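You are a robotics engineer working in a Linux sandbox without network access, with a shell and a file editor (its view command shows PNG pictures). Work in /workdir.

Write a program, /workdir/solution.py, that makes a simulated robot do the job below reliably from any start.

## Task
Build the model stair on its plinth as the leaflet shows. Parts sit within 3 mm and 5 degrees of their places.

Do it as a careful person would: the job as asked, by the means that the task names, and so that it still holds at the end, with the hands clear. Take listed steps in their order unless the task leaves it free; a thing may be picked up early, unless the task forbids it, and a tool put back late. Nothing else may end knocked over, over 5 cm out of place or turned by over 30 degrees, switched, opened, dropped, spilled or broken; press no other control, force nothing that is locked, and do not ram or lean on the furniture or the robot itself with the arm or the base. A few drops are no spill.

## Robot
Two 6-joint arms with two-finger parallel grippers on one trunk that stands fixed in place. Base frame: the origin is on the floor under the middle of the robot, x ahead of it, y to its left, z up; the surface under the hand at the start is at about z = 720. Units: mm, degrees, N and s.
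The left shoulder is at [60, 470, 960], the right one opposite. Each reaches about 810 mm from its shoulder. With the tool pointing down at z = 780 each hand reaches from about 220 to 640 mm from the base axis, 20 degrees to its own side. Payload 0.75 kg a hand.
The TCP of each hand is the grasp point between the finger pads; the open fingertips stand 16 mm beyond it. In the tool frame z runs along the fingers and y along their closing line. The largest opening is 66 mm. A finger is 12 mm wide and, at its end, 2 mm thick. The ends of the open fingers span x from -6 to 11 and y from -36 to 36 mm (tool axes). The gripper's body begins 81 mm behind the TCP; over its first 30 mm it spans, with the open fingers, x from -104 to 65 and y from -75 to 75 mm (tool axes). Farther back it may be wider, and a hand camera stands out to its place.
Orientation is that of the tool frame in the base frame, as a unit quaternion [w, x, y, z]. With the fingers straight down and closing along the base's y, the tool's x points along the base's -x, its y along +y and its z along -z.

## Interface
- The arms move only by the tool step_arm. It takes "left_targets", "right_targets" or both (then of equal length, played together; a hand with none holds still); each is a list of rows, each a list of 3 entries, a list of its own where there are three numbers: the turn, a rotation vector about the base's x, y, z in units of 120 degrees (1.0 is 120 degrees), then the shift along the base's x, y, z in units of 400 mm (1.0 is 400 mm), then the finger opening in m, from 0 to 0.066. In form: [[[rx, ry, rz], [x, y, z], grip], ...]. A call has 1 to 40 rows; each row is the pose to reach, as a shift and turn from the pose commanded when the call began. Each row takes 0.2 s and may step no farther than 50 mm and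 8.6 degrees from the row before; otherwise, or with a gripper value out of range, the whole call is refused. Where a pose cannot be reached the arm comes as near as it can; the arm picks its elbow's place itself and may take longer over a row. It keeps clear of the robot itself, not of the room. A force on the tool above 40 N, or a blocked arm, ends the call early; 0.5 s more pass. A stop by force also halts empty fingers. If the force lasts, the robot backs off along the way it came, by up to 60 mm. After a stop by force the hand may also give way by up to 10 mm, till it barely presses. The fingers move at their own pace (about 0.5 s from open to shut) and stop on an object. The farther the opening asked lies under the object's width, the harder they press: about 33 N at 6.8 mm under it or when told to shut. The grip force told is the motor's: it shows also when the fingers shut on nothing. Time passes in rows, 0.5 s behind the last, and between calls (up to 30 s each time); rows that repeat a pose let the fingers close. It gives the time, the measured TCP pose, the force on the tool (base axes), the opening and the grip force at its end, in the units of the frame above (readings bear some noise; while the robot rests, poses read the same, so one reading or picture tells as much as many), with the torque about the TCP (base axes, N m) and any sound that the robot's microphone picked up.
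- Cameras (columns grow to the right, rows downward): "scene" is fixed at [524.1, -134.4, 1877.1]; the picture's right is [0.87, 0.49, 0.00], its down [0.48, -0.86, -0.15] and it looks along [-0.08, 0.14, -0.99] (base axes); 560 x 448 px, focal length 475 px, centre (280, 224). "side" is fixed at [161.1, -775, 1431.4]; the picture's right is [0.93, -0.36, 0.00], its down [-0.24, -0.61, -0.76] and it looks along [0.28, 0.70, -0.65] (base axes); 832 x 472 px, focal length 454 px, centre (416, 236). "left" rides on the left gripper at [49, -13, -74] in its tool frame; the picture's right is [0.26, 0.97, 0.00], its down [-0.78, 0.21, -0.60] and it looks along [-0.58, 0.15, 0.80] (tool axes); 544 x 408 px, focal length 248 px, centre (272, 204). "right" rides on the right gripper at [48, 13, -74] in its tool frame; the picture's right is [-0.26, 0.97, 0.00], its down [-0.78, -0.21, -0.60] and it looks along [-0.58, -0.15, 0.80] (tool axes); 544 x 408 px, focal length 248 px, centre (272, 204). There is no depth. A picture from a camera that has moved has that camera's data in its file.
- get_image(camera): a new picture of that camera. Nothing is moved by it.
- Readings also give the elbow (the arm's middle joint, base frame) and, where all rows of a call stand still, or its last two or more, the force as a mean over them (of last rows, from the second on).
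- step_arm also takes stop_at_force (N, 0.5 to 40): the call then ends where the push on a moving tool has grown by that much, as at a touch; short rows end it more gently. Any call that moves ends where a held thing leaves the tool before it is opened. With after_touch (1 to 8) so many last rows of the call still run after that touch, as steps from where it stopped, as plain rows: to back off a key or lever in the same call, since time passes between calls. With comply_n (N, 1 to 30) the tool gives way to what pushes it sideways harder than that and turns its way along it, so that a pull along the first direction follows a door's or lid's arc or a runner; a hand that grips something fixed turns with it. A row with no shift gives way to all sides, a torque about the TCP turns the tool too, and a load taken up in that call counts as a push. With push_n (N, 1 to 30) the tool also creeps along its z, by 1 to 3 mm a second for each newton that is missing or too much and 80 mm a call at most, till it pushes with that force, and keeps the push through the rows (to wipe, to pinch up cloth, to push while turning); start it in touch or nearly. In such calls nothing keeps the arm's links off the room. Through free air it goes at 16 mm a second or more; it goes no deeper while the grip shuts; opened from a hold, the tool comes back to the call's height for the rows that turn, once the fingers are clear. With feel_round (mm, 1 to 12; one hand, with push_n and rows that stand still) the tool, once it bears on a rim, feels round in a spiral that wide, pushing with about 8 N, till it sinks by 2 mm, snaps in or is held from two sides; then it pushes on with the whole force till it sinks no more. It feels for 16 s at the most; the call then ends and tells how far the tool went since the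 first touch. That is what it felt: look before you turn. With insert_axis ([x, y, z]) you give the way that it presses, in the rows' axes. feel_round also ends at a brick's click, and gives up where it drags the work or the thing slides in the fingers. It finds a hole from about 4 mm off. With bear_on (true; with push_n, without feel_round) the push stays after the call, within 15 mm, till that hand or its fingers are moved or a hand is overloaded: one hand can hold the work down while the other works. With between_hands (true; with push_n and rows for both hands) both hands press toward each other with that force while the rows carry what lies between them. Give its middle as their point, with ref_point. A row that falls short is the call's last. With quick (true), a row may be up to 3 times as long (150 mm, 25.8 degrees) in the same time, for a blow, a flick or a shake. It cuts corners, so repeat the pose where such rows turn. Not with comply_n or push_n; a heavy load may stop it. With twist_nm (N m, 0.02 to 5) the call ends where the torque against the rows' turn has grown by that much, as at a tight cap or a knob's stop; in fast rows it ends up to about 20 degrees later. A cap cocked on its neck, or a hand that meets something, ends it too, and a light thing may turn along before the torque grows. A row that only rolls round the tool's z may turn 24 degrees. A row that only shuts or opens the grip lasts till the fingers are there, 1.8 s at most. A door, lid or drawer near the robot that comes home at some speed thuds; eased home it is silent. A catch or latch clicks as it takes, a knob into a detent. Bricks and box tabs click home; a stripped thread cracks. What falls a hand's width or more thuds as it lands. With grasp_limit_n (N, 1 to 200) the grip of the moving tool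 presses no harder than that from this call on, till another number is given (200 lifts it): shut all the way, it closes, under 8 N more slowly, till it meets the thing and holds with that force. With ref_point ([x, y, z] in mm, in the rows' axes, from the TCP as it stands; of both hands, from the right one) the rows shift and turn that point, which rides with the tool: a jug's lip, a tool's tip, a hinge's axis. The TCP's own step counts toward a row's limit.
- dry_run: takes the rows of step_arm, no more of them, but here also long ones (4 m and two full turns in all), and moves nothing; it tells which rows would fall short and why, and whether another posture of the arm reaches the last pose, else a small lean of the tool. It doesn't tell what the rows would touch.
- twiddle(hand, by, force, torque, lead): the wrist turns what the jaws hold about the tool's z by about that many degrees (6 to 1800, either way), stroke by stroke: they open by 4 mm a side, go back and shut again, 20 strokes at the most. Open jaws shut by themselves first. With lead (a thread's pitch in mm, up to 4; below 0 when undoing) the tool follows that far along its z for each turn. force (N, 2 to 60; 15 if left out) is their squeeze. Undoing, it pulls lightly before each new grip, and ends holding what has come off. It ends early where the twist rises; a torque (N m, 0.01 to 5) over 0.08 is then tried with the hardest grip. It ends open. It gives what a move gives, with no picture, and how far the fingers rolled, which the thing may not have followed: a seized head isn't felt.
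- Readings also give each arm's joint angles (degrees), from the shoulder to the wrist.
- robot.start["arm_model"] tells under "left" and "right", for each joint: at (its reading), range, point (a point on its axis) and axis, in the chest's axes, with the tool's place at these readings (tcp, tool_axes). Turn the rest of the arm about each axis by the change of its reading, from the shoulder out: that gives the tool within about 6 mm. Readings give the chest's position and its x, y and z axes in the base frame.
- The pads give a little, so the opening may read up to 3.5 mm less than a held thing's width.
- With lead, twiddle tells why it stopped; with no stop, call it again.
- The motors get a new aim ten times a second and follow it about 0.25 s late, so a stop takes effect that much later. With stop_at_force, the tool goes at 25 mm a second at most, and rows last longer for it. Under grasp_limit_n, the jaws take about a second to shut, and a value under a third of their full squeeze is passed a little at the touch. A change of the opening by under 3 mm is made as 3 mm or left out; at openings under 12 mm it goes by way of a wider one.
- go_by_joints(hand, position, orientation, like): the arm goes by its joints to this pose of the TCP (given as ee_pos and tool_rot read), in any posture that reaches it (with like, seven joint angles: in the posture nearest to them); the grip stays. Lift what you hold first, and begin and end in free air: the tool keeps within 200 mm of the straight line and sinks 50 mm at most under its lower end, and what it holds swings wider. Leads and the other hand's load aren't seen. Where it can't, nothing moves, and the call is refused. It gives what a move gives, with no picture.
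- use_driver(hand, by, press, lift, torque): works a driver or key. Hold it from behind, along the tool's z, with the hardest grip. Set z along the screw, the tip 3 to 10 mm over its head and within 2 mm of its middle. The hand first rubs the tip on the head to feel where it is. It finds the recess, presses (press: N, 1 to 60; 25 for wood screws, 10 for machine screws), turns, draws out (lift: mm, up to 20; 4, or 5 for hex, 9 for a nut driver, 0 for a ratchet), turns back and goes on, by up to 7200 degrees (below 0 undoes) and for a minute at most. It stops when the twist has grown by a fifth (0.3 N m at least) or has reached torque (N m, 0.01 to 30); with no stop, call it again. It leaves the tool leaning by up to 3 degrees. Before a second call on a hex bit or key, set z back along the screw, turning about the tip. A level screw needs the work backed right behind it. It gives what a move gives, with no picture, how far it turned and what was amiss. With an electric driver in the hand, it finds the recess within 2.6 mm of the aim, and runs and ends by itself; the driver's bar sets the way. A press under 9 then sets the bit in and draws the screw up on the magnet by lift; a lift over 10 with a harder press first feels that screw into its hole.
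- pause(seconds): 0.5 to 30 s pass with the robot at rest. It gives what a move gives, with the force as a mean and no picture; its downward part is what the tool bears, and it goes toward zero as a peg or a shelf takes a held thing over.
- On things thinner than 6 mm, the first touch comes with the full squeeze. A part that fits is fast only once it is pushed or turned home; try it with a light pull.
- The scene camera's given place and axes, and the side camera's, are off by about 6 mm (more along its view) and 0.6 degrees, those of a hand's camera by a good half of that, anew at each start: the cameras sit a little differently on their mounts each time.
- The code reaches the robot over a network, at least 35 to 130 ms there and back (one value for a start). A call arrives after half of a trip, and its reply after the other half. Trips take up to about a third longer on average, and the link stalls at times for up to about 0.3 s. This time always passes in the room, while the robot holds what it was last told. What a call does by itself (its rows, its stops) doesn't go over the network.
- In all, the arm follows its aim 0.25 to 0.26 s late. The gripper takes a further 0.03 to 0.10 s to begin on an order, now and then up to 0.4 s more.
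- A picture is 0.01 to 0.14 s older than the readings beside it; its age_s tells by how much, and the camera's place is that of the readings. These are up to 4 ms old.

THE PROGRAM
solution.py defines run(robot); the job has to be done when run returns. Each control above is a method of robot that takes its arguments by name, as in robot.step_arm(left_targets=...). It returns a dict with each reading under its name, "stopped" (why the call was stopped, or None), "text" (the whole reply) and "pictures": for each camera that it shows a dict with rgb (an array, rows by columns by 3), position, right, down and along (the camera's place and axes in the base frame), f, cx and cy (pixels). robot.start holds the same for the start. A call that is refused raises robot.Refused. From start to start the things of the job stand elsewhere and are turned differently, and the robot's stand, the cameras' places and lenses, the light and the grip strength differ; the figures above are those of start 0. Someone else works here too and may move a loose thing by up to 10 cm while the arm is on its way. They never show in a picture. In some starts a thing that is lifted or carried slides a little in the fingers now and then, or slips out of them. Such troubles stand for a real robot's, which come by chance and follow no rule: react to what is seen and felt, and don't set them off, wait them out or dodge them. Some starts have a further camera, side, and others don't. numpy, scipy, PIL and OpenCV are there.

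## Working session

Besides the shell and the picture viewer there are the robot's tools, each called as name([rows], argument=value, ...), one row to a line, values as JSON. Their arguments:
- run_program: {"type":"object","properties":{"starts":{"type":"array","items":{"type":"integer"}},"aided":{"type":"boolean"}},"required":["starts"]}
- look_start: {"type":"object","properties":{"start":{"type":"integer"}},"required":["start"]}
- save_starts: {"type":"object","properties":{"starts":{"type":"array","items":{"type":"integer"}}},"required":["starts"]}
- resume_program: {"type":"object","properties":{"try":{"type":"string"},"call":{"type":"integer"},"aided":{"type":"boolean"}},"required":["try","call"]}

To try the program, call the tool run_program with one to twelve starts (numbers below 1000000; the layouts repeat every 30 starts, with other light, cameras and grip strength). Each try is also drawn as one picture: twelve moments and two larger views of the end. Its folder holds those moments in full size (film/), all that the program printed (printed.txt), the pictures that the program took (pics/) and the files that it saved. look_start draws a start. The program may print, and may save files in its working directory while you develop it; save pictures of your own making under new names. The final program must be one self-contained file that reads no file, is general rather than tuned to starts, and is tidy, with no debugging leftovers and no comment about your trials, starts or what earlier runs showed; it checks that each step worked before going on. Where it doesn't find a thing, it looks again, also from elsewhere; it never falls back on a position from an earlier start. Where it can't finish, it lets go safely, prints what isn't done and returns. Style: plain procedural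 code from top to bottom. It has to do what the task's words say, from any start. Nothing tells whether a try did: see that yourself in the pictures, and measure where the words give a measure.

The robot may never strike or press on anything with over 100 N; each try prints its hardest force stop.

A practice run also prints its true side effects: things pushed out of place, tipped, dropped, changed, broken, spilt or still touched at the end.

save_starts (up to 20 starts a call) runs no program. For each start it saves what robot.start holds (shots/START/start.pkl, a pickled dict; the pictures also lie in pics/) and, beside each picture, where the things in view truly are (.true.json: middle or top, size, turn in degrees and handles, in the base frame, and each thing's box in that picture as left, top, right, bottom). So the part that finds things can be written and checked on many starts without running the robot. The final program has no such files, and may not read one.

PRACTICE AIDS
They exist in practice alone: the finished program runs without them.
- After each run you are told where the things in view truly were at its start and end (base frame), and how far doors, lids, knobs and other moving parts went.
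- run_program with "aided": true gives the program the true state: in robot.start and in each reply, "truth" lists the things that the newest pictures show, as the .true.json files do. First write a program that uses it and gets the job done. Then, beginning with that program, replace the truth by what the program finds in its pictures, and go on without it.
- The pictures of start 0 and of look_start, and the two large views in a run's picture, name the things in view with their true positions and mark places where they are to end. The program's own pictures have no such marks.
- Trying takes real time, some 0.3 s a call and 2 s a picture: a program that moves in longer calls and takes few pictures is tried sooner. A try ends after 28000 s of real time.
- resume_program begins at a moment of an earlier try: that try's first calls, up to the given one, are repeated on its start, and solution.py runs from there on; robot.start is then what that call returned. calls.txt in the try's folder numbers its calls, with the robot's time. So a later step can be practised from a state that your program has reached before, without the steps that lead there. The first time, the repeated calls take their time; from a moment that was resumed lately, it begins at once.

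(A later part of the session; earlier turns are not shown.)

```bash
cd /workdir; cat src/c_kit.py src/d_see.py
```

```text
# ---------------------------------------------------------------- the kit
# The bench frame has its origin on the bench top under the middle of the flight; the stair rises toward -y.

GOING, RISE = 44, 30
PITCH = np.degrees(np.arctan2(RISE, GOING))
STEPS = range(4)


def plinth_shape():
    grooves = [(x - 7.15, x + 7.15, -88.1, 88.3, 12, 99) for x in (-42, 42)] + [(-42, 42, 78.7, 85.3, 14, 99)]
    base = blocks([(-72, 72, -157, 138, 0, 21.8)], WALNUT, grooves + [(34.85, 49.15, 101.85, 116.15, 5, 99)])
    walls = blocks([(-49.3, 49.3, -144.2, -88.1, 21.8, 134.2)], WHITE, [(-34.6, 34.6, -91.1, 0, 0, 999)])
    top = blocks([(-57, 57, -148, -88.5, 134.2, 141.8)], OAK,
                 [(-35, 35, -91.1, 0, 0, 999), (34.85, 49.15, -112.15, -97.85, 0, 999)])
    return shape(base + walls + top)


def string_shape(side):
    fronts, tops = [88 - GOING * k for k in STEPS], [32 + RISE * k for k in STEPS]
    slot = (2.1, 9) if side < 0 else (-9, -2.1)
    board = blocks([(-7.1, 7.1, y - GOING, y, 0, z) for y, z in zip(fronts, tops)], WHITE,
                   [(*slot, y - 9.15, y - 3.05, z - RISE, 999) for y, z in zip(fronts, tops)])
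    dowels = [(0, y - 33.2, [(z, 2.4), (z + 4.8, 2.4), (z + 7.2, 1.4)], OAK) for y, z in zip(fronts, tops)]
    return shape(board, dowels, [bore(0, y - 19.7, z, 3.1) for y, z in zip(fronts, tops) if side > 0])


def tread_shape():
    board = blocks([(-57, 57, -24, 26.1, -4, 4), (-34.3, 34.3, -26.5, -24, -4, 4)], OAK)
    return shape(board, holes=[bore(x, y, z, r) for x, y, r in ((-42, -13.3, 2.7), (42, -13.3, 2.7), (42, 0.2, 3.9)) for z in (4, -4)])


def post_shape(height):
    return shape(blocks([(-9.9, 9.9, -9.9, 9.9, 0, height), (-6.9, 6.9, -6.9, 6.9, -16, 0)], OAK,
                        [(-4.4, 4.4, -20, 20, height - 33.5, 999)]))


def spindle_shape():
    profile = [(-20, 1.9), (-17, 2.9), (0, 2.9), (0, 5.9), (20.5, 5.9), (22, 5.3), (24.5, 5.7), (29.5, 4.8), (38, 6),
               (71, 4.2), (74.5, 5.4), (79, 4.5), (88, 4.3), (88, 3), (101, 3), (104, 1.8)]
    return shape([], [(0, 0, profile, WHITE)], step=2)


def rail_shape():
    """The handrail as it lies on the bench, its lower end toward +y."""
    level, slope = spin(EX, PITCH), np.tan(np.radians(PITCH))
    section = [(side * x, z) for side in (1, -1) for x, z in ((7.9, 0), (7.9, 12.5), (4, 17))]
    bar = hull([(x, end * 116.9 - z * slope, z) for x, z in section for end in (1, -1)], OAK)
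    lower = hull(carry(frame((0, 116.9, 0)) @ level, corners_of(-4, 4, -1, 9, 1.7, 13.2)), OAK)
    upper = hull(carry(frame((0, -116.9, 0)) @ level, corners_of(-4, 4, -8.5, 1, 6.7, 19.3)), OAK)
    groove = [(3.3 * side, y, 0, 0, side, 0) for side in (1, -1) for y in np.arange(-96, 97, 4)]
    return shape([bar, lower, upper], holes=groove, step=2)


def cap_shape():
    base = hull(corners_of(-14.4, 14.4, -14.4, 14.4, 0, 10.4) + corners_of(-10.5, 10.5, -10.5, 10.5, 14, 14), OAK)
    ball = [(24.1 + 9.5 * np.sin(a), 9.5 * np.cos(a)) for a in np.radians(np.linspace(-62, 85, 11))]
    return shape([base], [(0, 0, [(14, 4.5)] + ball, OAK)], step=1.5)


PLINTH = plinth_shape()
RACKS = [shape(blocks([box], BOARD)) for box in (
    (-18, 78, -413, -205, 0, 15.6), (-52, 52, 190, 342, 0, 11.8), (-197, -129, 95, 439, 0, 7.8),
    (-128, -92, -374, -214, 0, 23.7), (-183, -67, -451, -407, 0, 21.7))]
BENCH_TOP = shape(blocks([(-275, 410, -600, 600, -200, 0)], BENCH), step=200)
LEAFLET = shape([hull([(x, y, z) for y in (-210, 210) for x, z in ((0, 0), (150, 260), (200, 0))], PAPER)], step=8)
PAD = 3.4
PINCH = np.array([PAD, 0, 12])


def kind_of(form, stuff, pinches, turns, rests, ways, feet, step=10, snug=False, slim=False):
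    """A kind of part with all the grasps on it.

    A pinch is (point, closing axis, width, how far the fingertips pass the point, cost); turns are those about z that
    leave the part the same, rests the turns in which it can lie. A way is (cost, poses) and leads into the part's place;
    its second pose is just short of touching. Feet are the points that have to meet the stair. A snug part is set
    against what is behind it; a slim one is best held with its tip toward the hand's camera."""
    grasps, facts, ring = [], [], spin(EY, np.arange(0, 360, step))[:, None] @ spin(EZ, np.array([0, 180]))
    throat = np.linspace((PAD, 0, -10), (PAD, 0, -80), 15)
    for point, closing, width, beyond, cost in pinches:
        across = frame(point, np.array([np.roll(closing, -1), closing, np.roll(closing, 1)]).T)
        T = across @ ring.reshape(-1, 4, 4) @ frame((-PAD, 0, beyond - 16))
        buried = (depth_in(form, carry(T, throat).reshape(-1, 3)) > 0).reshape(len(T), -1).sum(1)
        T, buried = T[buried < 8], buried[buried < 8]
        free = room(carry(T, np.vstack([finger_points(width + 4)] + list(PALM_SKINS.values()))), 0, [(form, np.eye(4))], 2)
        grasps += list(T[free > 0.5])
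        facts += [(width, cost + 0.4 * count) for count in buried[free > 0.5]]
    turns, middle = spin(EZ, np.arange(turns) * 360 / turns), (form['low'] + form['high']) / 2
    rests = frame(R=turn(np.array(rests))) @ frame(-middle)
    rests = frame(np.outer(carry(rests, form['corners'])[..., 2].min(1), -EZ)) @ rests
    widths, costs = np.tile(np.transpose(facts), len(turns))
    return dict(form=form, stuff=stuff, skin=skin_of(form, 7), grasps=(turns[:, None] @ grasps).reshape(-1, 4, 4),
                widths=widths, costs=costs, families=len(grasps), turns=turns, feet=np.array(feet, float),
                rests=rests, ways=ways, middle=middle, snug=snug, slim=slim)


def way_down(*offsets):
    """Poses at (y, z) from a part's place, and that place."""
    return [frame((0, y, z)) for y, z in offsets + ((0, 0),)]


def ways_dropping(way, *drops):
    """A way, and dearer ones in which the part is let go that high over its place."""
    return [(0, way)] + [(drop / 2, way[:-1] + [frame(drop * EZ)]) for drop in drops]


def string_kind(side):
    spots = [(70, 20), (50, 20), (25, 50), (5, 50), (-15, 80), (-34, 80), (-56, 110), (-74, 110), (-20, 60), (-58, 90),
             (-74, 60), (-74, 14), (-25, 14), (25, 14)]
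    pinches = [((0, y, z), EX, 14.2, 4, abs(y + 21) / 35) for y, z in spots] + [((0, -66, z), EY, 44, 3, 2) for z in (114, 117)]
    pinches += [((0, -66, 104), EY, 44, 3, 3), ((0, 71, 16), EZ, 32, 3, 5)]
    tipped = [frame((0, 88, 0)) @ pose @ spin(EX, -5.5) @ frame((0, -88, 0)) for pose in way_down((8, 40), (0, 14))]
    return kind_of(string_shape(side), WHITE, pinches, 1, [(0, 0, 0), (0, 90, 0), (0, -90, 0), (90, 0, 0)],
                   [(0, way_down((12, 40), (1, 14))), (4, tipped)], [(0, 88, 0), (0, -88, 0)], snug=True)


def riser_kind():
    pinches = [((x, 0, z), EY, 5.6, 4, abs(x) / 30 + (z > 9) / 2) for x in (-28, -14, 0, 14, 28) for z in (8, 11, -8)]
    pinches += [((x, 0, 0), EZ, 30, 1.2, 1) for x in (-30, 0, 30)]
    return kind_of(shape(blocks([(-39.5, 39.5, -2.8, 2.8, -15, 15)], WHITE), step=2), WHITE, pinches, 2,
                   [(0, 0, 0), (90, 0, 0)], ways_dropping(way_down((4, 50), (0, 34)), 4, 9), [(-39.5, 0, -15), (39.5, 0, -15)])


def tread_kind():
    pinches = [((side * x, 1, z), EY, 50.1, 3.5, 1 + z / 2) for x, z in ((55, 0), (56.2, 0), (57.4, 0), (55.5, 2), (57, 2))
               for side in (1, -1)]
    pinches += [((x, -0.2, 0), EY, 52.6, beyond, (beyond < 4) / 2) for x in (-22, 0, 22) for beyond in (2.5, 6)]
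    pinches += [((x, y, 0), EZ, 8, 4, 1.5) for x, y in ((-48, 8), (48, 8), (0, 18), (0, -18))]
    return kind_of(tread_shape(), OAK, pinches, 1, [(0, 0, 0), (0, 180, 0)], ways_dropping(way_down((12, 36), (5, 12)), 4.6, 6),
                   [(-42, -13.3, -4), (42, -13.3, -4)], snug=True)


def post_kind(height):
    pinches = [((0, 0, z), axis, 19.8, 5, abs(z - 60) / 60) for z in (14, 40, 65, height - 46) for axis in (EX, EY)]
    pinches += [((0, 0, height - 16), EX, 19.8, 5, 1)]
    return kind_of(post_shape(height), OAK, pinches, 2, [(0, 0, 0), (90, 0, 0), (0, 90, 0)],
                   [(0, way_down((0, 42), (0, 20)))], [(0, 0, -16), (0, 0, 0)])


def spindle_kind():
    pinches = [((0, 0, z), EY, width, 4, abs(z - 35) / 80) for z, width in ((9, 12), (36, 12), (58, 10), (78, 9.5))]
    return kind_of(spindle_shape(), WHITE, pinches, 18, [(90, 0, 0)], [(0, way_down((0, 45), (0, 24)))],
                   [(0, 0, -20), (0, 0, 0)], 15, slim=True)


def rail_kind():
    pinches = [((0, y, z), axis, width, 4, abs(y) / 50) for y in np.arange(-8, 9) * 13.4 - 2
               for z, axis, width in ((7, EX, 15.8), (8.5, EZ, 17))]
    pinches += [((0, y, 2.5), EX, 15.8, 2, 4) for y in (-30, 0, 30)]
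    pinches += [((0, -118, 8.5), EX, 15.8, 3, 3.5)] + [((0, y, 8.5), EX, 8, 1, 5) for y in (117, -128.5)]
    ways = [(0, [spin(EX, PITCH) @ pose @ spin(EX, -PITCH) for pose in way_down((0, 70), (0, 46))])]
    return kind_of(rail_shape(), OAK, pinches, 1, [(0, roll, 0) for roll in (0, 90, -90, 131, -131, 180)], ways,
                   [(0, 120, 0), (0, -120, 0)])


def cap_kind():
    pinches = [((x, 0, 5.2), EY, 28.8, 3, abs(x) / 20) for x in (-8, 0, 8)]
    pinches += [((0, 0, 24.1), EY, 19, 4, 2)]
    return kind_of(cap_shape(), OAK, pinches, 4, [(0, 0, 0), (105, 0, 0)], [(0, way_down((0, 34), (0, 10)))],
                   [(10, 10, 0), (-10, -10, 0)])


def parts_list():
    """The parts in the leaflet's order: each with its place, and with its place in a rack unless it lies loose."""
    riser, tread, spindle, cap = riser_kind(), tread_kind(), spindle_kind(), cap_kind()
    rows = [('plain string', string_kind(-1), (-42, 0, 12), (0, -309, 6)),
            ('bored string', string_kind(1), (42, 0, 12), (60, -309, 6))]
    rows += [(f'riser {k + 1}', riser, (0, 81.9 - GOING * k, 29 + RISE * k), (0, 209 + 38 * k, 19)) for k in STEPS]
    rows += [(f'tread {k + 1}', tread, (0, 68.1 - GOING * k, 48 + RISE * k), None) for k in STEPS]
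    rows += [('short post', post_kind(139.5), (42, 109, 22), (-158, -429, 22)),
             ('tall post', post_kind(157), (42.1, -105.4, 142), (-92, -429, 22))]
    rows += [(f'spindle {k + 1}', spindle, (42, 68.3 - GOING * k, 52 + RISE * k), (-110, -234 - 40 * k, 24)) for k in STEPS]
    rows += [('handrail', rail_kind(), (42, 2, 193.2), None), ('lower cap', cap, (42, 109, 155), None),
             ('upper cap', cap, (42, -105, 292.5), None)]
    return [dict(name=name, kind=kind, place=frame(place) @ spin(EX, -PITCH * (name == 'handrail')), holder=None,
                 T=None if rack is None else frame(rack), racked=rack is not None, done=False, rests=kind['rests'][:1],
                 last=np.array(rack or (-160, 0, 0)))
            for name, kind, place, rack in rows]
# ---------------------------------------------------------------- matching shapes to pictures

# Brightness and redness (red less blue) of each stuff's upturned face.
TONES = np.array([(125, 3), (215, 0), (125, 90), (72, 42), (130, 50), (35, 12), (35, 0), (200, 0)], float)
REDNESS_WEIGHT = 1.3


def view_of(picture, camera):
    """A picture made ready for matching; camera is its believed frame."""
    rgb = picture['rgb'].astype(np.float32)
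    tones = np.dstack([rgb.mean(2), REDNESS_WEIGHT * (rgb[..., 0] - rgb[..., 2])])
    return dict(rgb=picture['rgb'], tones=cv2.GaussianBlur(tones, (0, 0), 0.6), T=camera, f=picture['f'],
                centre=np.array([picture['cx'], picture['cy']]) - 0.5, extent=np.array(rgb.shape[1::-1]))


def project(view, points):
    q = (points - view['T'][:3, 3]) @ view['T'][:3, :3]
    depth = np.maximum(q[..., 2], 1e-3)
    return q[..., :2] / depth[..., None] * view['f'] + view['centre'], depth


def rays_of(view, pixels):
    flat = (np.asarray(pixels, float) - view['centre']) / view['f']
    return np.concatenate([flat, np.ones(flat.shape[:-1] + (1,))], -1) @ view['T'][:3, :3].T


def outline(form, T, eye):
    """Points and tangents on a body's edges and, as seen from eye, on the outlines of its round pieces."""
    x, y, z, r, slope, stuff = form['rounds'].T
    o = carry(inverse(T), eye)
    cosine = (r + slope * (o[2] - z)) / (np.hypot(o[0] - x, o[1] - y) + 1e-9)
    points, tangents = [form['points']], [form['tangents']]
    inner, side = [np.where(form['rim'], HOLE, -1)], [np.cross(EZ, form['tangents'])]
    for sign in (1, -1):
        angle = np.arctan2(o[1] - y, o[0] - x) + sign * np.arccos(np.clip(cosine, -1, 1))
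        c, s, seen = np.cos(angle), np.sin(angle), np.abs(cosine) < 0.97
        points.append(np.c_[x + r * c, y + r * s, z][seen])
        tangents.append(unit(np.c_[slope * c, slope * s, np.ones(len(c))])[seen])
        inner.append(stuff[seen].astype(int))
        side.append(unit(np.c_[-c, -s, slope])[seen])
    R = T[:3, :3].T
    return carry(T, np.vstack(points)), np.vstack(tangents) @ R, np.concatenate(inner), np.vstack(side) @ R


def sight(view, wanted, others, screens=(), spacing=4.0, limit=1000):
    """The edges of the wanted bodies that the view should show, each with the change of tone expected across it.

    Others may hide them; screens are bodies known only roughly, near which nothing is taken."""
    eye, bodies = view['T'][:3, 3], list(wanted) + list(others)
    points, tangents, inner, side = map(np.concatenate, zip(*(outline(form, T, eye) for form, T in wanted)))
    pixels, depth = project(view, points)
    along = project(view, points + 0.5 * tangents)[0] - pixels
    inside = (pixels > 5).all(1) & (pixels < view['extent'] - 6).all(1)
    keep = np.flatnonzero((depth > 25) & inside & (size(along) * depth > 0.125 * view['f']))
    keep = keep[thinned(np.c_[pixels[keep], spacing * np.abs(unit(along[keep])), depth[keep]], spacing)]
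    keep = keep[cast(bodies, eye, points[keep] - eye)[0] > 1 - 0.35 / depth[keep]]
    keep = keep[np.linspace(0, len(keep) - 1, min(len(keep), 2 * limit)).astype(int)]
    for offset in ((0, 0), (5, 0), (-5, 0), (0, 5), (0, -5)) if screens else ():
        keep = keep[cast(screens, eye, rays_of(view, pixels[keep] + offset))[0] > depth[keep] + 12]
    points, tangents, inner, side, pixels, depth = (a[keep] for a in (points, tangents, inner, side, pixels, depth))
    across = unit(along[keep])[:, ::-1] * [-1, 1]
    inward = np.sign(((project(view, points + 0.3 * side)[0] - pixels) * across).sum(1))
    sides = []
    for sign in (-1, 1):
        reach, stuff, normal = cast(bodies + list(screens), eye, rays_of(view, pixels + sign * 0.7 * across))
        own = (inner >= 0) & (inward == sign)
        stuff[own], normal[own], reach[own] = inner[own], EX, depth[own]
        sides.append((stuff, normal, TONES[stuff] * (0.68 + 0.32 * np.maximum(normal[:, 2:], -0.5)), reach))
    (stuff_a, normal_a, tone_a, reach_a), (stuff_b, normal_b, tone_b, reach_b) = sides
    change = (tone_b - tone_a) * [1, REDNESS_WEIGHT]
    sure = (stuff_a != stuff_b) & (size(change) > 0.15 * (tone_a[:, 0] + tone_b[:, 0]))
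    change = np.where(sure[:, None], change, (tone_a + tone_b) * [1, REDNESS_WEIGHT])
    keep = (stuff_a != stuff_b) | ((normal_a * normal_b).sum(1) < 0.9) | (np.abs(reach_b - reach_a) > 0.03 * depth)
    keep = np.flatnonzero(keep)
    keep = keep[thinned(np.c_[pixels[keep], spacing * np.abs(across[keep]), spacing * sure[keep]], spacing)]
    keep = keep[np.linspace(0, len(keep) - 1, min(len(keep), limit)).astype(int)]
    return dict(view=view, points=points[keep], tangents=tangents[keep], across=across[keep], sure=sure[keep],
                change=unit(change[keep]), weight=np.where(sure[keep], 1, 0.25), rim=inner[keep] == HOLE)


def some(edges, keep):
    return {key: value if key == 'view' else value[keep] for key, value in edges.items()}


def strength_of(edges, steps):
    """How well changes of tone (edge by place by tone) agree with those expected: 0 to 1, and the contrast.

    Where both sides are of one stuff, only the brightness may change, either way."""
    bright, red = edges['change'].T[..., None]
    along, astray = steps[..., 0] * bright + steps[..., 1] * red, np.abs(steps[..., 1] * bright - steps[..., 0] * red)
    agree = np.maximum(np.where(edges['sure'][:, None], along, np.abs(along) - 1.5 * astray), 0)
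    return agree ** 2 / (agree ** 2 + 0.12 ** 2), agree


def cross_sections(edges, M, reach):
    """The picture sampled across each edge once moved by M: pixels, directions, offsets, match and contrast."""
    view, points = edges['view'], carry(M, edges['points'])
    pixels = project(view, points)[0]
    along = unit(project(view, points + 0.5 * edges['tangents'] @ M[:3, :3].T)[0] - pixels)
    across = along[:, ::-1] * [-1, 1]
    offsets = np.arange(-reach - 1, reach + 1.01, 0.5)
    tones = 0
    for slide in (-1.3, 0, 1.3):
        at = (pixels[:, None] + offsets[:, None] * across[:, None] + slide * along[:, None]).astype(np.float32)
        tones = tones + cv2.remap(view['tones'], at, None, cv2.INTER_LINEAR, borderMode=cv2.BORDER_REPLICATE) / 3
    level = cv2.blur(tones[..., 0], (13, 1), borderType=cv2.BORDER_REPLICATE)[:, 2:-2, None]
    return (pixels, across, offsets[2:-2], *strength_of(edges, (tones[:, 4:] - tones[:, :-4]) / (level + 25)))


def peaks_of(offsets, match, contrast):
    """The local maxima of each cross-section: their exact offsets and their match (0 elsewhere)."""
    before, here, after = contrast[:, :-2], contrast[:, 1:-1], contrast[:, 2:]
    peak = (here > before) & (here >= after)
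    shift = np.where(peak, 0.25 * (before - after) / np.minimum(before - 2 * here + after, -1e-9), 0)
    return offsets[1:-1] + shift, np.where(peak, match[:, 1:-1], 0)


def slopes_of(view, points, across, pivot):
    """How far points move along across (pixels) for each mm of shift and each degree of turn about pivot."""
    R = view['T'][:3, :3]
    q = (points - view['T'][:3, 3]) @ R
    q[:, 2] = np.maximum(q[:, 2], 5)
    pull = np.c_[across, -(across * q[:, :2]).sum(1) / q[:, 2]] * (view['f'] / q[:, 2:]) @ R.T
    return np.c_[pull, np.radians(np.cross(points - pivot, pull))]


def settle(sets, pivot, spread, start=np.zeros(6), widths=(2.0, 1.3, 0.8), mean=np.zeros(6)):
    """The rigid motion of the edges in sets that fits their pictures best.

    spread is the covariance of that motion's shift and turn about pivot, beforehand, about mean.
    Gives the shift and turn, their covariance, and how well the edges match: 0 to 1."""
    x, belief, trust = start, np.linalg.inv(spread), np.concatenate([edges['weight'] for edges in sets])
    for width in widths:
        M, lines = motion(x, pivot), []
        for edges in sets:
            _, across, offsets, match, contrast = cross_sections(edges, M, np.ceil(2.5 * width + 1))
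            slopes = slopes_of(edges['view'], carry(M, edges['points']), across, pivot + x[:3])
            lines.append((slopes, *peaks_of(offsets, match, contrast)))
        slopes, places, match = map(np.concatenate, zip(*lines))
        step = np.zeros(6)
        for _ in range(4):
            near = match * np.exp(-0.5 * ((places - (slopes @ step)[:, None]) / width) ** 2)
            weight = near.sum(1)
            aim = (near * places).sum(1) / (weight + 1e-9)
            weight = weight / (weight + 0.3) * trust ** min(0.7 * width, 2) / (2 * width) ** 2
            total = belief + slopes.T @ (slopes * weight[:, None])
            step = np.linalg.solve(total, slopes.T @ (weight * aim) - belief @ (x - mean))
        x = np.r_[x[:3] + step[:3], turn_of(turn(step[3:]) @ turn(x[3:]))]
    return x, np.linalg.inv(total), near.max(1) @ trust / np.where(trust < 1, trust / 2, trust).sum()


def scan(edges, pivot, trials, blur):
    """A rough match, summed over the edges, for each of their trial shifts and turns."""
    view, total, scores = edges['view'], edges['weight'].sum(), []
    edges = some(edges, np.sort(np.argsort(np.arange(len(edges['weight'])) * 0.618 % 1 / edges['weight'])[:250]))
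    soft = cv2.GaussianBlur(view['tones'], (0, 0), blur)
    field = np.dstack([cv2.Sobel(soft, -1, 1, 0), cv2.Sobel(soft, -1, 0, 1)]) * (0.2 * blur) / (soft[..., :1] + 25)
    for chunk in np.array_split(trials, len(trials) // 400 + 1):
        M = motion(chunk, pivot)
        pixels = project(view, carry(M, edges['points']))[0]
        along = unit(project(view, carry(M, edges['points'] + 0.5 * edges['tangents']))[0] - pixels)
        at = sampled(field, pixels)
        steps = at[..., 2:] * along[..., :1] - at[..., :2] * along[..., 1:]
        scores.append(np.average(strength_of(edges, steps.transpose(1, 0, 2))[0], 0, edges['weight']))
    return total * np.concatenate(scores)


def seek(sets, pivot, spread, trials=None):
    """settle, where the edges may lie too far from their places for that alone: from the best of many trial motions."""
    root = np.linalg.cholesky(spread).T
    few = [(edges['view'], edges['points'][::len(edges['points']) // 12 + 1]) for edges in sets]
    span = np.sqrt(((spots_of(few, pivot, 0.1 * root) - spots_of(few, pivot, np.zeros(6))) ** 2).sum((0, 2)).mean()) * 10
    if span < 1.5:
        return settle(sets, pivot, spread)
    if trials is None:
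        trials = CHANCE.normal(size=(int(min(3000, 30 * span ** 2)), 6)) @ root * 1.25
    for blur, count, width in ((min(5, 1 + span / 5), 24, 0.3), (min(3, 1 + span / 10), 10, 0.12), (1.5, 4, 0)):
        scores, places, best = sum(scan(edges, pivot, trials, blur) for edges in sets), spots_of(few, pivot, trials), []
        for _ in range(count):
            best.append(scores.argmax())
            scores[size(places - places[best[-1]]).mean(1) < 1.5 * blur] -= 1e4
        near = CHANCE.normal(size=(int(np.clip(5 * span, 12, 70)), 1, 6)) @ root * width * min(1, 25 / span)
        starts, trials = trials[best], np.vstack([trials[best], (trials[best] + near).reshape(-1, 6)])
    results = [settle(sets, pivot, spread, start, (4.0, 3.0, 2.0, 1.3, 0.8)) for start in [np.zeros(6), *starts]]
    total = sum(edges['weight'].sum() for edges in sets)
    return max(results + [settle(sets, pivot, spread)], key=lambda r: total * r[2] - r[0] @ np.linalg.solve(spread, r[0]))


def spots_of(few, pivot, x):
    return np.concatenate([project(view, carry(motion(x, pivot), points))[0] for view, points in few], -2)


def sampled(field, pixels):
    return cv2.remap(field, np.clip(pixels, -9, 9999).astype(np.float32), None, cv2.INTER_LINEAR)


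def grid(*spans):
    """Trial motions: every combination of six (half range, step) spans; 0 for one that stays fixed."""
    axes = [np.arange(-(s[0] // s[1]), s[0] // s[1] + 1) * s[1] if s else [0.0] for s in spans]
    return np.stack(np.meshgrid(*axes, indexing='ij'), -1).reshape(-1, 6)
```

```bash
cd /workdir; cat src/e_plan.py
```

```text
# ---------------------------------------------------------------- planning

PARK = np.array([0, -45, 130, 0, 80, 0.0])
STAND = shape(blocks([(-400, 187, -650, 650, 700, 835)] + [(-20, 140, y - 80, y + 80, 835, 900) for y in (-470, 470)],
                     BLACK), step=200)
BACK_OFF = (12, 28, 50)


def pose_of(world, part):
    return part['T'] if part['holder'] is None else tool(world['arms'][part['holder']]) @ part['T']


def other_arm(world, arm):
    return world['arms']['left' if arm['name'] == 'right' else 'right']


def things(world, but=None):
    """The bodies in the room other than the arms, what they hold, and the part but."""
    loose = [part for part in world['parts'] if part is not but and part['holder'] is None and part['T'] is not None]
    return world['fixed'] + world['furniture'] + [(part['kind']['form'], part['T']) for part in loose]


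def laden_bodies(world, arm):
    return arm_bodies(arm) + ([(arm['held']['kind']['form'], pose_of(world, arm['held']))] if arm['held'] else [])


def room_at(arm, q, opening, bodies, load=None, enough=30.0):
    """How far the arm keeps from bodies at each of the joint angles q; load is points in the tool frame."""
    T, (upper, fore) = tool_at(arm, q), limbs_at(arm, q)
    groups = [(carry(T, finger_points(opening)), 0), (carry(T, PALM_SKINS[arm['name']]), 5), (carry(fore, FORE_SKIN), 10),
              (carry(upper, UPPER_SKIN[UPPER_SKIN[:, 2] > 120]), 10)] + ([] if load is None else [(carry(T, load), 0)])
    least = np.full(len(q), float(enough))
    for points, radius in groups:
        live = least > -5
        if live.any():
            least[live] = np.minimum(least[live], room(points[live], radius, bodies, enough))
    return least


def load_of(arm):
    return carry(arm['held']['T'], arm['held']['kind']['skin']) if arm['held'] else None


def inland(points):
    """How far points lie within the bench's edges."""
    return np.minimum(points - BENCH_TOP['low'], BENCH_TOP['high'] - points)[..., :2].min(-1)


def route(world, arm, goal, berth):
    """Joint angles that lead to goal and keep a load over the bench, or None; berth (up to 1) is how widely they avoid things."""
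    bodies, load = things(world) + laden_bodies(world, other_arm(world, arm)), load_of(arm)
    ends = np.array([arm['q'], goal])
    spots, tight = tool_at(arm, ends), room_at(arm, ends, arm['width'], bodies, load)
    nodes = [ends] + [joints_for(arm, frame(up * EZ) @ spots @ frame(-back * EZ))
                      for up, back in ((35, 0), (0, 45), (80, 0), (50, 50), (150, 0), (150, 30), (0, 120), (230, 60))]
    mixed = ends[0] + CHANCE.uniform(-0.1, 1.1, (150, 6)) * (ends[1] - ends[0])
    nodes = np.vstack(nodes + [mixed + CHANCE.normal((0, -22, 0, 0, 0, 0), (12, 16, 20, 20, 18, 20), (150, 6)), PARK])
    nodes = nodes[(leeway(nodes) > 0) | (np.arange(len(nodes)) < 2)]

    def clear(q):
        T = tool_at(arm, q)
        far = size(T[:, None, :3, 3] - spots[:, :3, 3])
        over_bench = True if load is None else inland(carry(T, load.mean(0))) > min(inland(carry(spots, load.mean(0))).min() - 10, 80)
        return over_bench & (room_at(arm, q, arm['width'], bodies, load) > np.minimum((tight - 1.5 + 0.22 * berth * far).min(1), 8 + 14 * berth))

    lengths, checked = size((nodes[:, None] - nodes) * LEVERS) + 60, set()
    for attempt in range(120):
        before, way = dijkstra(lengths, indices=0, return_predecessors=True)[1], [1]
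        while way[0] > 0:
            way.insert(0, before[way[0]])
        if way[0] < 0:
            return None
        for a, b in zip(way, way[1:]):
            if (a, b) not in checked:
                line = np.linspace(nodes[a], nodes[b], int(lengths[a, b] / 16) + 2)[1:]
                if not (clear(line[::-4]).all() and clear(line).all()):
                    lengths[a, b] = lengths[b, a] = np.inf
                    break
                checked.add((a, b))
        else:
            return nodes[way[1:]]
        if attempt == 0:
            lengths[2 + np.flatnonzero(~clear(nodes[2:]))] = np.inf


def opening_for(width, slack):
    return np.clip(width + slack, 14, WIDEST)


def stance_costs(world, arm, part, grasps, widths, poses, slack, leniency=0):
    """For each grasp, the cost of holding the part through poses and of coming and going with open fingers at the last.

    With leniency the fingers may come that much nearer to things than they should."""
    bodies, held = things(world, part), poses[-1] @ grasps
    frames = [held] + [held @ frame(-back * EZ) for back in BACK_OFF[::-1]] + [pose @ grasps for pose in poses[:-1]]
    q = joints_for(arm, np.array(frames))
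    free = leeway(q).min(0)
    live = np.flatnonzero((free > -leniency) & (np.abs(q - q[0]).max((0, 2)) < 45))
    least = np.full(len(grasps), 8.0)
    for k in range(len(q)):
        if len(live):
            opening = opening_for(widths[live], slack) if k <= len(BACK_OFF) else widths[live] + 2
            least[live] = np.minimum(least[live], room_at(arm, q[k, live], opening, bodies, enough=8.0))
            live = live[least[live] > 0.8 - leniency]
    upward = (held @ arm['mount'])[:, 2, 2]
    costs = np.full(len(grasps), np.inf)
    tight = 4 / np.maximum(least, 1) + 3 * np.maximum(1 - least, 0) - 0.5
    costs[live] = (tight + np.maximum(10 - free, 0) / 6 + 2 * np.maximum(upward + 0.55, 0))[live]
    return costs


def way_out(world, part):
    """Poses through which a part is lifted from where it stands, the highest first."""
    rises = np.array([70, 50, 35, 25])
    free = room(carry(frame(np.outer(rises, EZ)) @ part['T'], part['kind']['skin']), 0, things(world, part), 14)
    top = rises[np.flatnonzero(free >= free.max() - 1)[-1]]
    return [frame(rise * EZ) @ part['T'] for rise in (top, 12, 0)]


def by_family(kind, costs):
    """For each grasp the least cost among those that the part's symmetry makes the same, and which of them has it."""
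    table = costs.reshape(-1, kind['families'])
    best = table.argmin(0) * kind['families'] + np.arange(kind['families'])
    return np.tile(table.min(0), len(table)), np.tile(best, len(table))


def place_costs(world, arm, part, grasps, widths, leniency=0):
    """For each grasp the cost of setting the part into its place, and the way that is best for it."""
    table = [extra + stance_costs(world, arm, part, grasps, widths, [part['place'] @ pose for pose in poses], 7, leniency)
             for extra, poses in part['kind']['ways']]
    hidden = np.clip(1 - carry(inverse(grasps), part['kind']['feet'][0])[:, 0] / 15, 0, 1)
    return np.min(table, 0) + 3.5 * part['kind']['slim'] * hidden, np.argmin(table, 0)


def pick_costs(world, arm, part, leniency):
    """For each grasp the cost of picking the part up with it, and how the hand comes at the part for that.

    A narrow part that lies awkwardly is taken with the hand leaning over; the fingers tip it straight as they shut."""
    kind, poses = part['kind'], way_out(world, part)
    up, table, reaches = (part['T'] @ kind['grasps'])[:, 2, :3], [], []
    for lean in (0, 11, -11, 22, -22):
        if lean == 0 or (not part['racked'] and np.min(table) > 2 + abs(lean) / 4):
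            reaches.append(kind['grasps'] @ motion(np.c_[up * kind['widths'][:, None] * abs(lean) / 120, lean * np.cross(EY, up)], PINCH))
            costs = stance_costs(world, arm, part, reaches[-1], kind['widths'], poses, 10 - 1.7 * leniency, leniency)
            table.append(costs + kind['costs'] + abs(lean) / 4 * (1 + (kind['widths'] / 40) ** 4))
    return np.min(table, 0), np.array(reaches)[np.argmin(table, 0), np.arange(len(up))]


def easiest_pick(world, part, leniency):
    """The hold with which a part is most easily picked up, and its cost."""
    arms, kind = list(world['arms'].values()), part['kind']
    costs, reaches = map(np.array, zip(*(pick_costs(world, arm, part, leniency) for arm in arms)))
    side, best = np.unravel_index(costs.argmin(), costs.shape)
    return (arms[side], kind['grasps'][best], kind['widths'][best], reaches[side, best], None), costs.min()


def rough_apart(grasps, widths):
    """A guess at how far the two hands keep from each other, for each left grasp and each right one."""
    radii, balls = np.array([3, 7, 15] * 2 + [24, 24, 24, 28, 15, 30]), []
    for T, width in zip(grasps, widths):
        finger = np.array([(3, 3, 13), (2, 7, -4), (0, 16, -38)]) + np.multiply.outer(width, EY / 2)[:, None]
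        palm = np.tile([(0, -52, -97), (0, 0, -97), (0, 52, -97), (-85, 0, -115), (55, 0, -81), (0, 0, -160)], (len(T), 1, 1))
        balls.append(carry(T, np.concatenate([finger, finger * (1, -1, 1), palm], 1)).astype(np.float32))
    return np.min([cdist(balls[0][:, i], balls[1][:, j]) - radii[i] - radii[j] for i in range(12) for j in range(12)], 0)


def hands_apart(first, second):
    """How far two hands keep from each other when one of them comes or goes; each is (arm, grasp, width)."""
    least = 14
    for (arm, grasp, width), (other, take, span) in ((first, second), (second, first)):
        T = take @ frame(np.outer((0, 10, 20, 35, 50), -EZ))
        hand = hand_bodies(arm['name'], grasp, width)
        for points, radius in ((finger_points(span), 0), (finger_points(opening_for(span, 12)), 0), (PALM_SKINS[other['name']], 8)):
            least = min(least, room(carry(T, points), radius, hand, 14).min())
    return least


def meeting(world, giver, taker, part, grasp, take):
    """A pose of the part, low over the bench, at which one hand can pass it to the other; or None."""
    count = 6000
    spots = CHANCE.uniform((-190, -130, 60), (20, 130, 330), (count, 3)) + world['base'][1, 3] * EY
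    poses = frame(spots, Rotation.from_quat(CHANCE.normal(size=(count, 4))).as_matrix()) @ frame(-part['kind']['middle'])
    q = np.array([joints_for(arm, poses @ T @ frame(-back * EZ)) for arm, T in ((giver, grasp), (taker, take))
                  for back in (0, BACK_OFF[-1])])
    free = leeway(q).min(0) - 2 * np.maximum(np.abs(q[::2] - q[1::2]).max((0, 2)) - 25, 0)
    costs = np.maximum(20 - free, 0) / 6 + spots[:, 2] / 60 + size((q[0] - giver['q']) * LEVERS) / 600
    costs += 2 * np.maximum((poses @ take @ taker['mount'])[:, 2, 2] + 0.4, 0)
    best = [k for k in np.argsort(costs) if free[k] > 3][:60]
    if not best:
        return None
    bodies, skin = things(world, part), carry(inverse(grasp), part['kind']['skin'])
    least = np.min([room_at(arm, q[k, best], WIDEST, bodies, skin if k == 0 else None)
                    for k, arm in enumerate((giver, giver, taker, taker))], 0)
    for k in np.array(best)[least > 25]:
        limbs = arm_bodies(dict(giver, q=q[0, k]))[3:]
        if room_at(taker, q[2:, k], WIDEST, limbs).min() > 15 and room_at(
                giver, q[:2, k], WIDEST, arm_bodies(dict(taker, q=q[2, k]))[3:]).min() > 15:
            return poses[k]


def plan(world, part, leniency=0, whim=0):
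    """The cheapest chain of holds that takes a part to its place, and its cost.

    A hold is (arm, grasp, width, how the hand comes at the part, the part's pose if it is handed over); a part that is in
    a hand already begins with that. Whim is added to the costs at random, so that a new try goes about it differently."""
    kind, holds, firsts, lasts = part['kind'], [], [], []
    grasps, widths, count = kind['grasps'], kind['widths'], len(kind['grasps'])
    for arm in world['arms'].values():
        last = by_family(kind, place_costs(world, arm, part, grasps, widths, leniency)[0])[0] + kind['costs']
        first, reaches = np.full(count, np.inf), grasps
        if not part['holder']:
            costs, reaches = pick_costs(world, arm, part, leniency)
            costs += CHANCE.uniform(0, whim, count)
            best = by_family(kind, costs)[1]
            first[best] = costs[best]
        chosen = [np.argsort(first + last)[:5], CHANCE.permutation(count)[:120]]
        chosen += [np.argsort(costs + CHANCE.uniform(0, 4, count))[:min(200, (costs < np.inf).sum())] for costs in (first, last)]
        chosen = np.unique(np.concatenate(chosen))
        holds.append([(arm, grasps[k], widths[k], kind['costs'][k], reaches[k]) for k in chosen])
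        firsts, lasts = firsts + list(first[chosen]), lasts + list(last[chosen])
        if arm['held'] is part:
            own = kind['turns'] @ inverse(part['T'])
            holds[-1].append((arm, own[0], part['width'], 0, None))
            firsts.append(0)
            lasts.append(place_costs(world, arm, part, own, np.full(len(own), part['width']), leniency + 2)[0].min())
    apart = rough_apart(*([np.array([hold[k] for hold in side]) for side in holds] for k in (1, 2)))
    lefts, holds = len(holds[0]), holds[0] + holds[1]
    lengths, meetings = np.full((len(holds) + 2,) * 2, np.inf), {}
    lengths[:lefts, lefts:-2] = np.where(apart > 3, 5 + 20 / np.clip(apart, 3, 25), np.inf)
    lengths[:-2, :-2] = np.minimum(lengths, lengths.T)[:-2, :-2] + CHANCE.uniform(0, whim, len(holds)) + [hold[3] for hold in holds]
    lengths[-2, :-2], lengths[:-2, -1] = np.add(firsts, 0.01), np.add(lasts, 0.01)
    for _ in range(120):
        costs, before = dijkstra(lengths, indices=len(holds), return_predecessors=True)
        if costs[-1] == np.inf:
            break
        chain = [before[-1]]
        while before[chain[0]] < len(holds):
            chain.insert(0, before[chain[0]])
        for a, b in zip(chain, chain[1:]):
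            if (a, b) not in meetings:
                fits = hands_apart(holds[a][:3], holds[b][:3]) > 3
                meetings[a, b] = meeting(world, holds[a][0], holds[b][0], part, holds[a][1], holds[b][1]) if fits else None
            if meetings[a, b] is None:
                lengths[a] += 0.1
                lengths[:, b] += 0.1
                lengths[a, b] = np.inf
                break
        else:
            passes = [holds[b][:3] + (holds[b][1], meetings[a, b]) for a, b in zip(chain, chain[1:])]
            return [holds[chain[0]][:3] + (holds[chain[0]][4], None)] + passes, costs[-1]
    return None, np.inf


def resting_place(world, part):
    """A free and handy spot on the bench where the held part can be laid down, aslant if the hand needs that; or None."""
    arm, kind, count = world['arms'][part['holder']], part['kind'], 5000
    spots, grasp = CHANCE.uniform((-215, -400, 0), (-90, 400, 0), (count, 3)), inverse(part['T'])
    rests = CHANCE.choice(kind['rests'], count) @ CHANCE.choice(kind['turns'], count)
    tilts = CHANCE.choice((0, 0, 0, 15, 30, 45, 60), (count, 1))
    stances = frame(R=turn(tilts * unit(np.cross(EZ, (rests @ grasp)[:, :3, 2])))) @ rests
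    tips = carry(grasp, corners_of(-2, 9, -part['width'] / 2 - 6, part['width'] / 2 + 6, 16, 16))
    spots[:, 2] = -carry(stances, np.vstack([kind['form']['corners'], tips]))[..., 2].min(1)
    poses = frame(spots) @ spin(EZ, CHANCE.uniform(0, 360, count)) @ stances
    falls = tilts[:, 0] / 6 + carry(poses - rests, kind['middle'])[:, 2] / 4
    keep = np.flatnonzero(leeway(joints_for(arm, poses @ grasp)) > 0)[:1000]
    if len(keep):
        poses, skins = poses[keep], carry(poses[keep], kind['skin'][::3])
        free = np.minimum(room(skins, 0, [body for body in things(world) if body[0] is not BENCH_TOP], 60), inland(skins).min(1))
        costs = stance_costs(world, arm, part, np.tile(grasp, (len(poses), 1, 1)), np.full(len(poses), part['width']),
                             [frame(40 * EZ) @ poses, poses], 8, 2)
        costs += 150 / np.maximum(free, 0.01) + np.abs(poses[:, 1, 3] - world['base'][1, 3]) / 150
        costs += falls[keep] + 2 * (poses[:, 2, 2] < 0.9)
        if costs.min() < 60:
            return poses[costs.argmin()]


def viewpoints(world, arm, points, reach, part=None, crosswise=(), more=()):
    """Joint angles from which the arm's camera has a good view of points, the best first.

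    The part does not count as hiding them; the view should run across the lines from crosswise; more are further bodies."""
    count, middle = 5000, points.mean(0)
    azimuth, slant, roll, far = CHANCE.uniform((0, 12, 0, reach[0]), (360, 72, 360, reach[1]), (count, 4)).T
    cameras = frame(middle) @ spin(EZ, azimuth) @ spin(EY, 180 - slant) @ spin(EZ, roll) @ frame(np.outer(far, -EZ)) @ spin(EX, -20)
    q, eyes = joints_for(arm, cameras @ inverse(arm['mount'])), cameras[:, :3, 3]
    costs = np.maximum(12 - leeway(q), 0) / 8 + size((q - arm['q']) * LEVERS) / 1500 + far / 100 + np.abs(slant - 45) / 60
    for spot in crosswise:
        costs += 3 * (unit(eyes - middle) @ unit(spot - middle)) ** 2
    best = np.flatnonzero(leeway(q) > 2)
    ranked, best = best[np.argsort(costs[best] + CHANCE.uniform(0, 1.5, len(best)))], best[:0]
    other = other_arm(world, arm)
    around, solid = things(world, part) + arm_bodies(other) + list(more), things(world) + laden_bodies(world, other) + list(more)
    for first in range(0, len(ranked), 160):
        if len(best) < 30:
            batch = ranked[first:first + 160]
            best = np.r_[best, batch[room_at(arm, q[batch], WIDEST, solid) > 24]][:60]
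    for k in best:
        seen = (points - eyes[k]) @ cameras[k, :3, :3]
        hidden = cast(around + hand_bodies(arm['name'], cameras[k] @ inverse(arm['mount']), WIDEST)[:2], eyes[k], points - eyes[k])
        shown = (np.abs(seen[:, :2]) < seen[:, 2:] * (1, 0.75)).all(1) & (hidden[0] > 1 - 2 / seen[:, 2])
        costs[k] += 6 * (1 - shown.mean())
    return list(q[best[np.argsort(costs[best])]])
```

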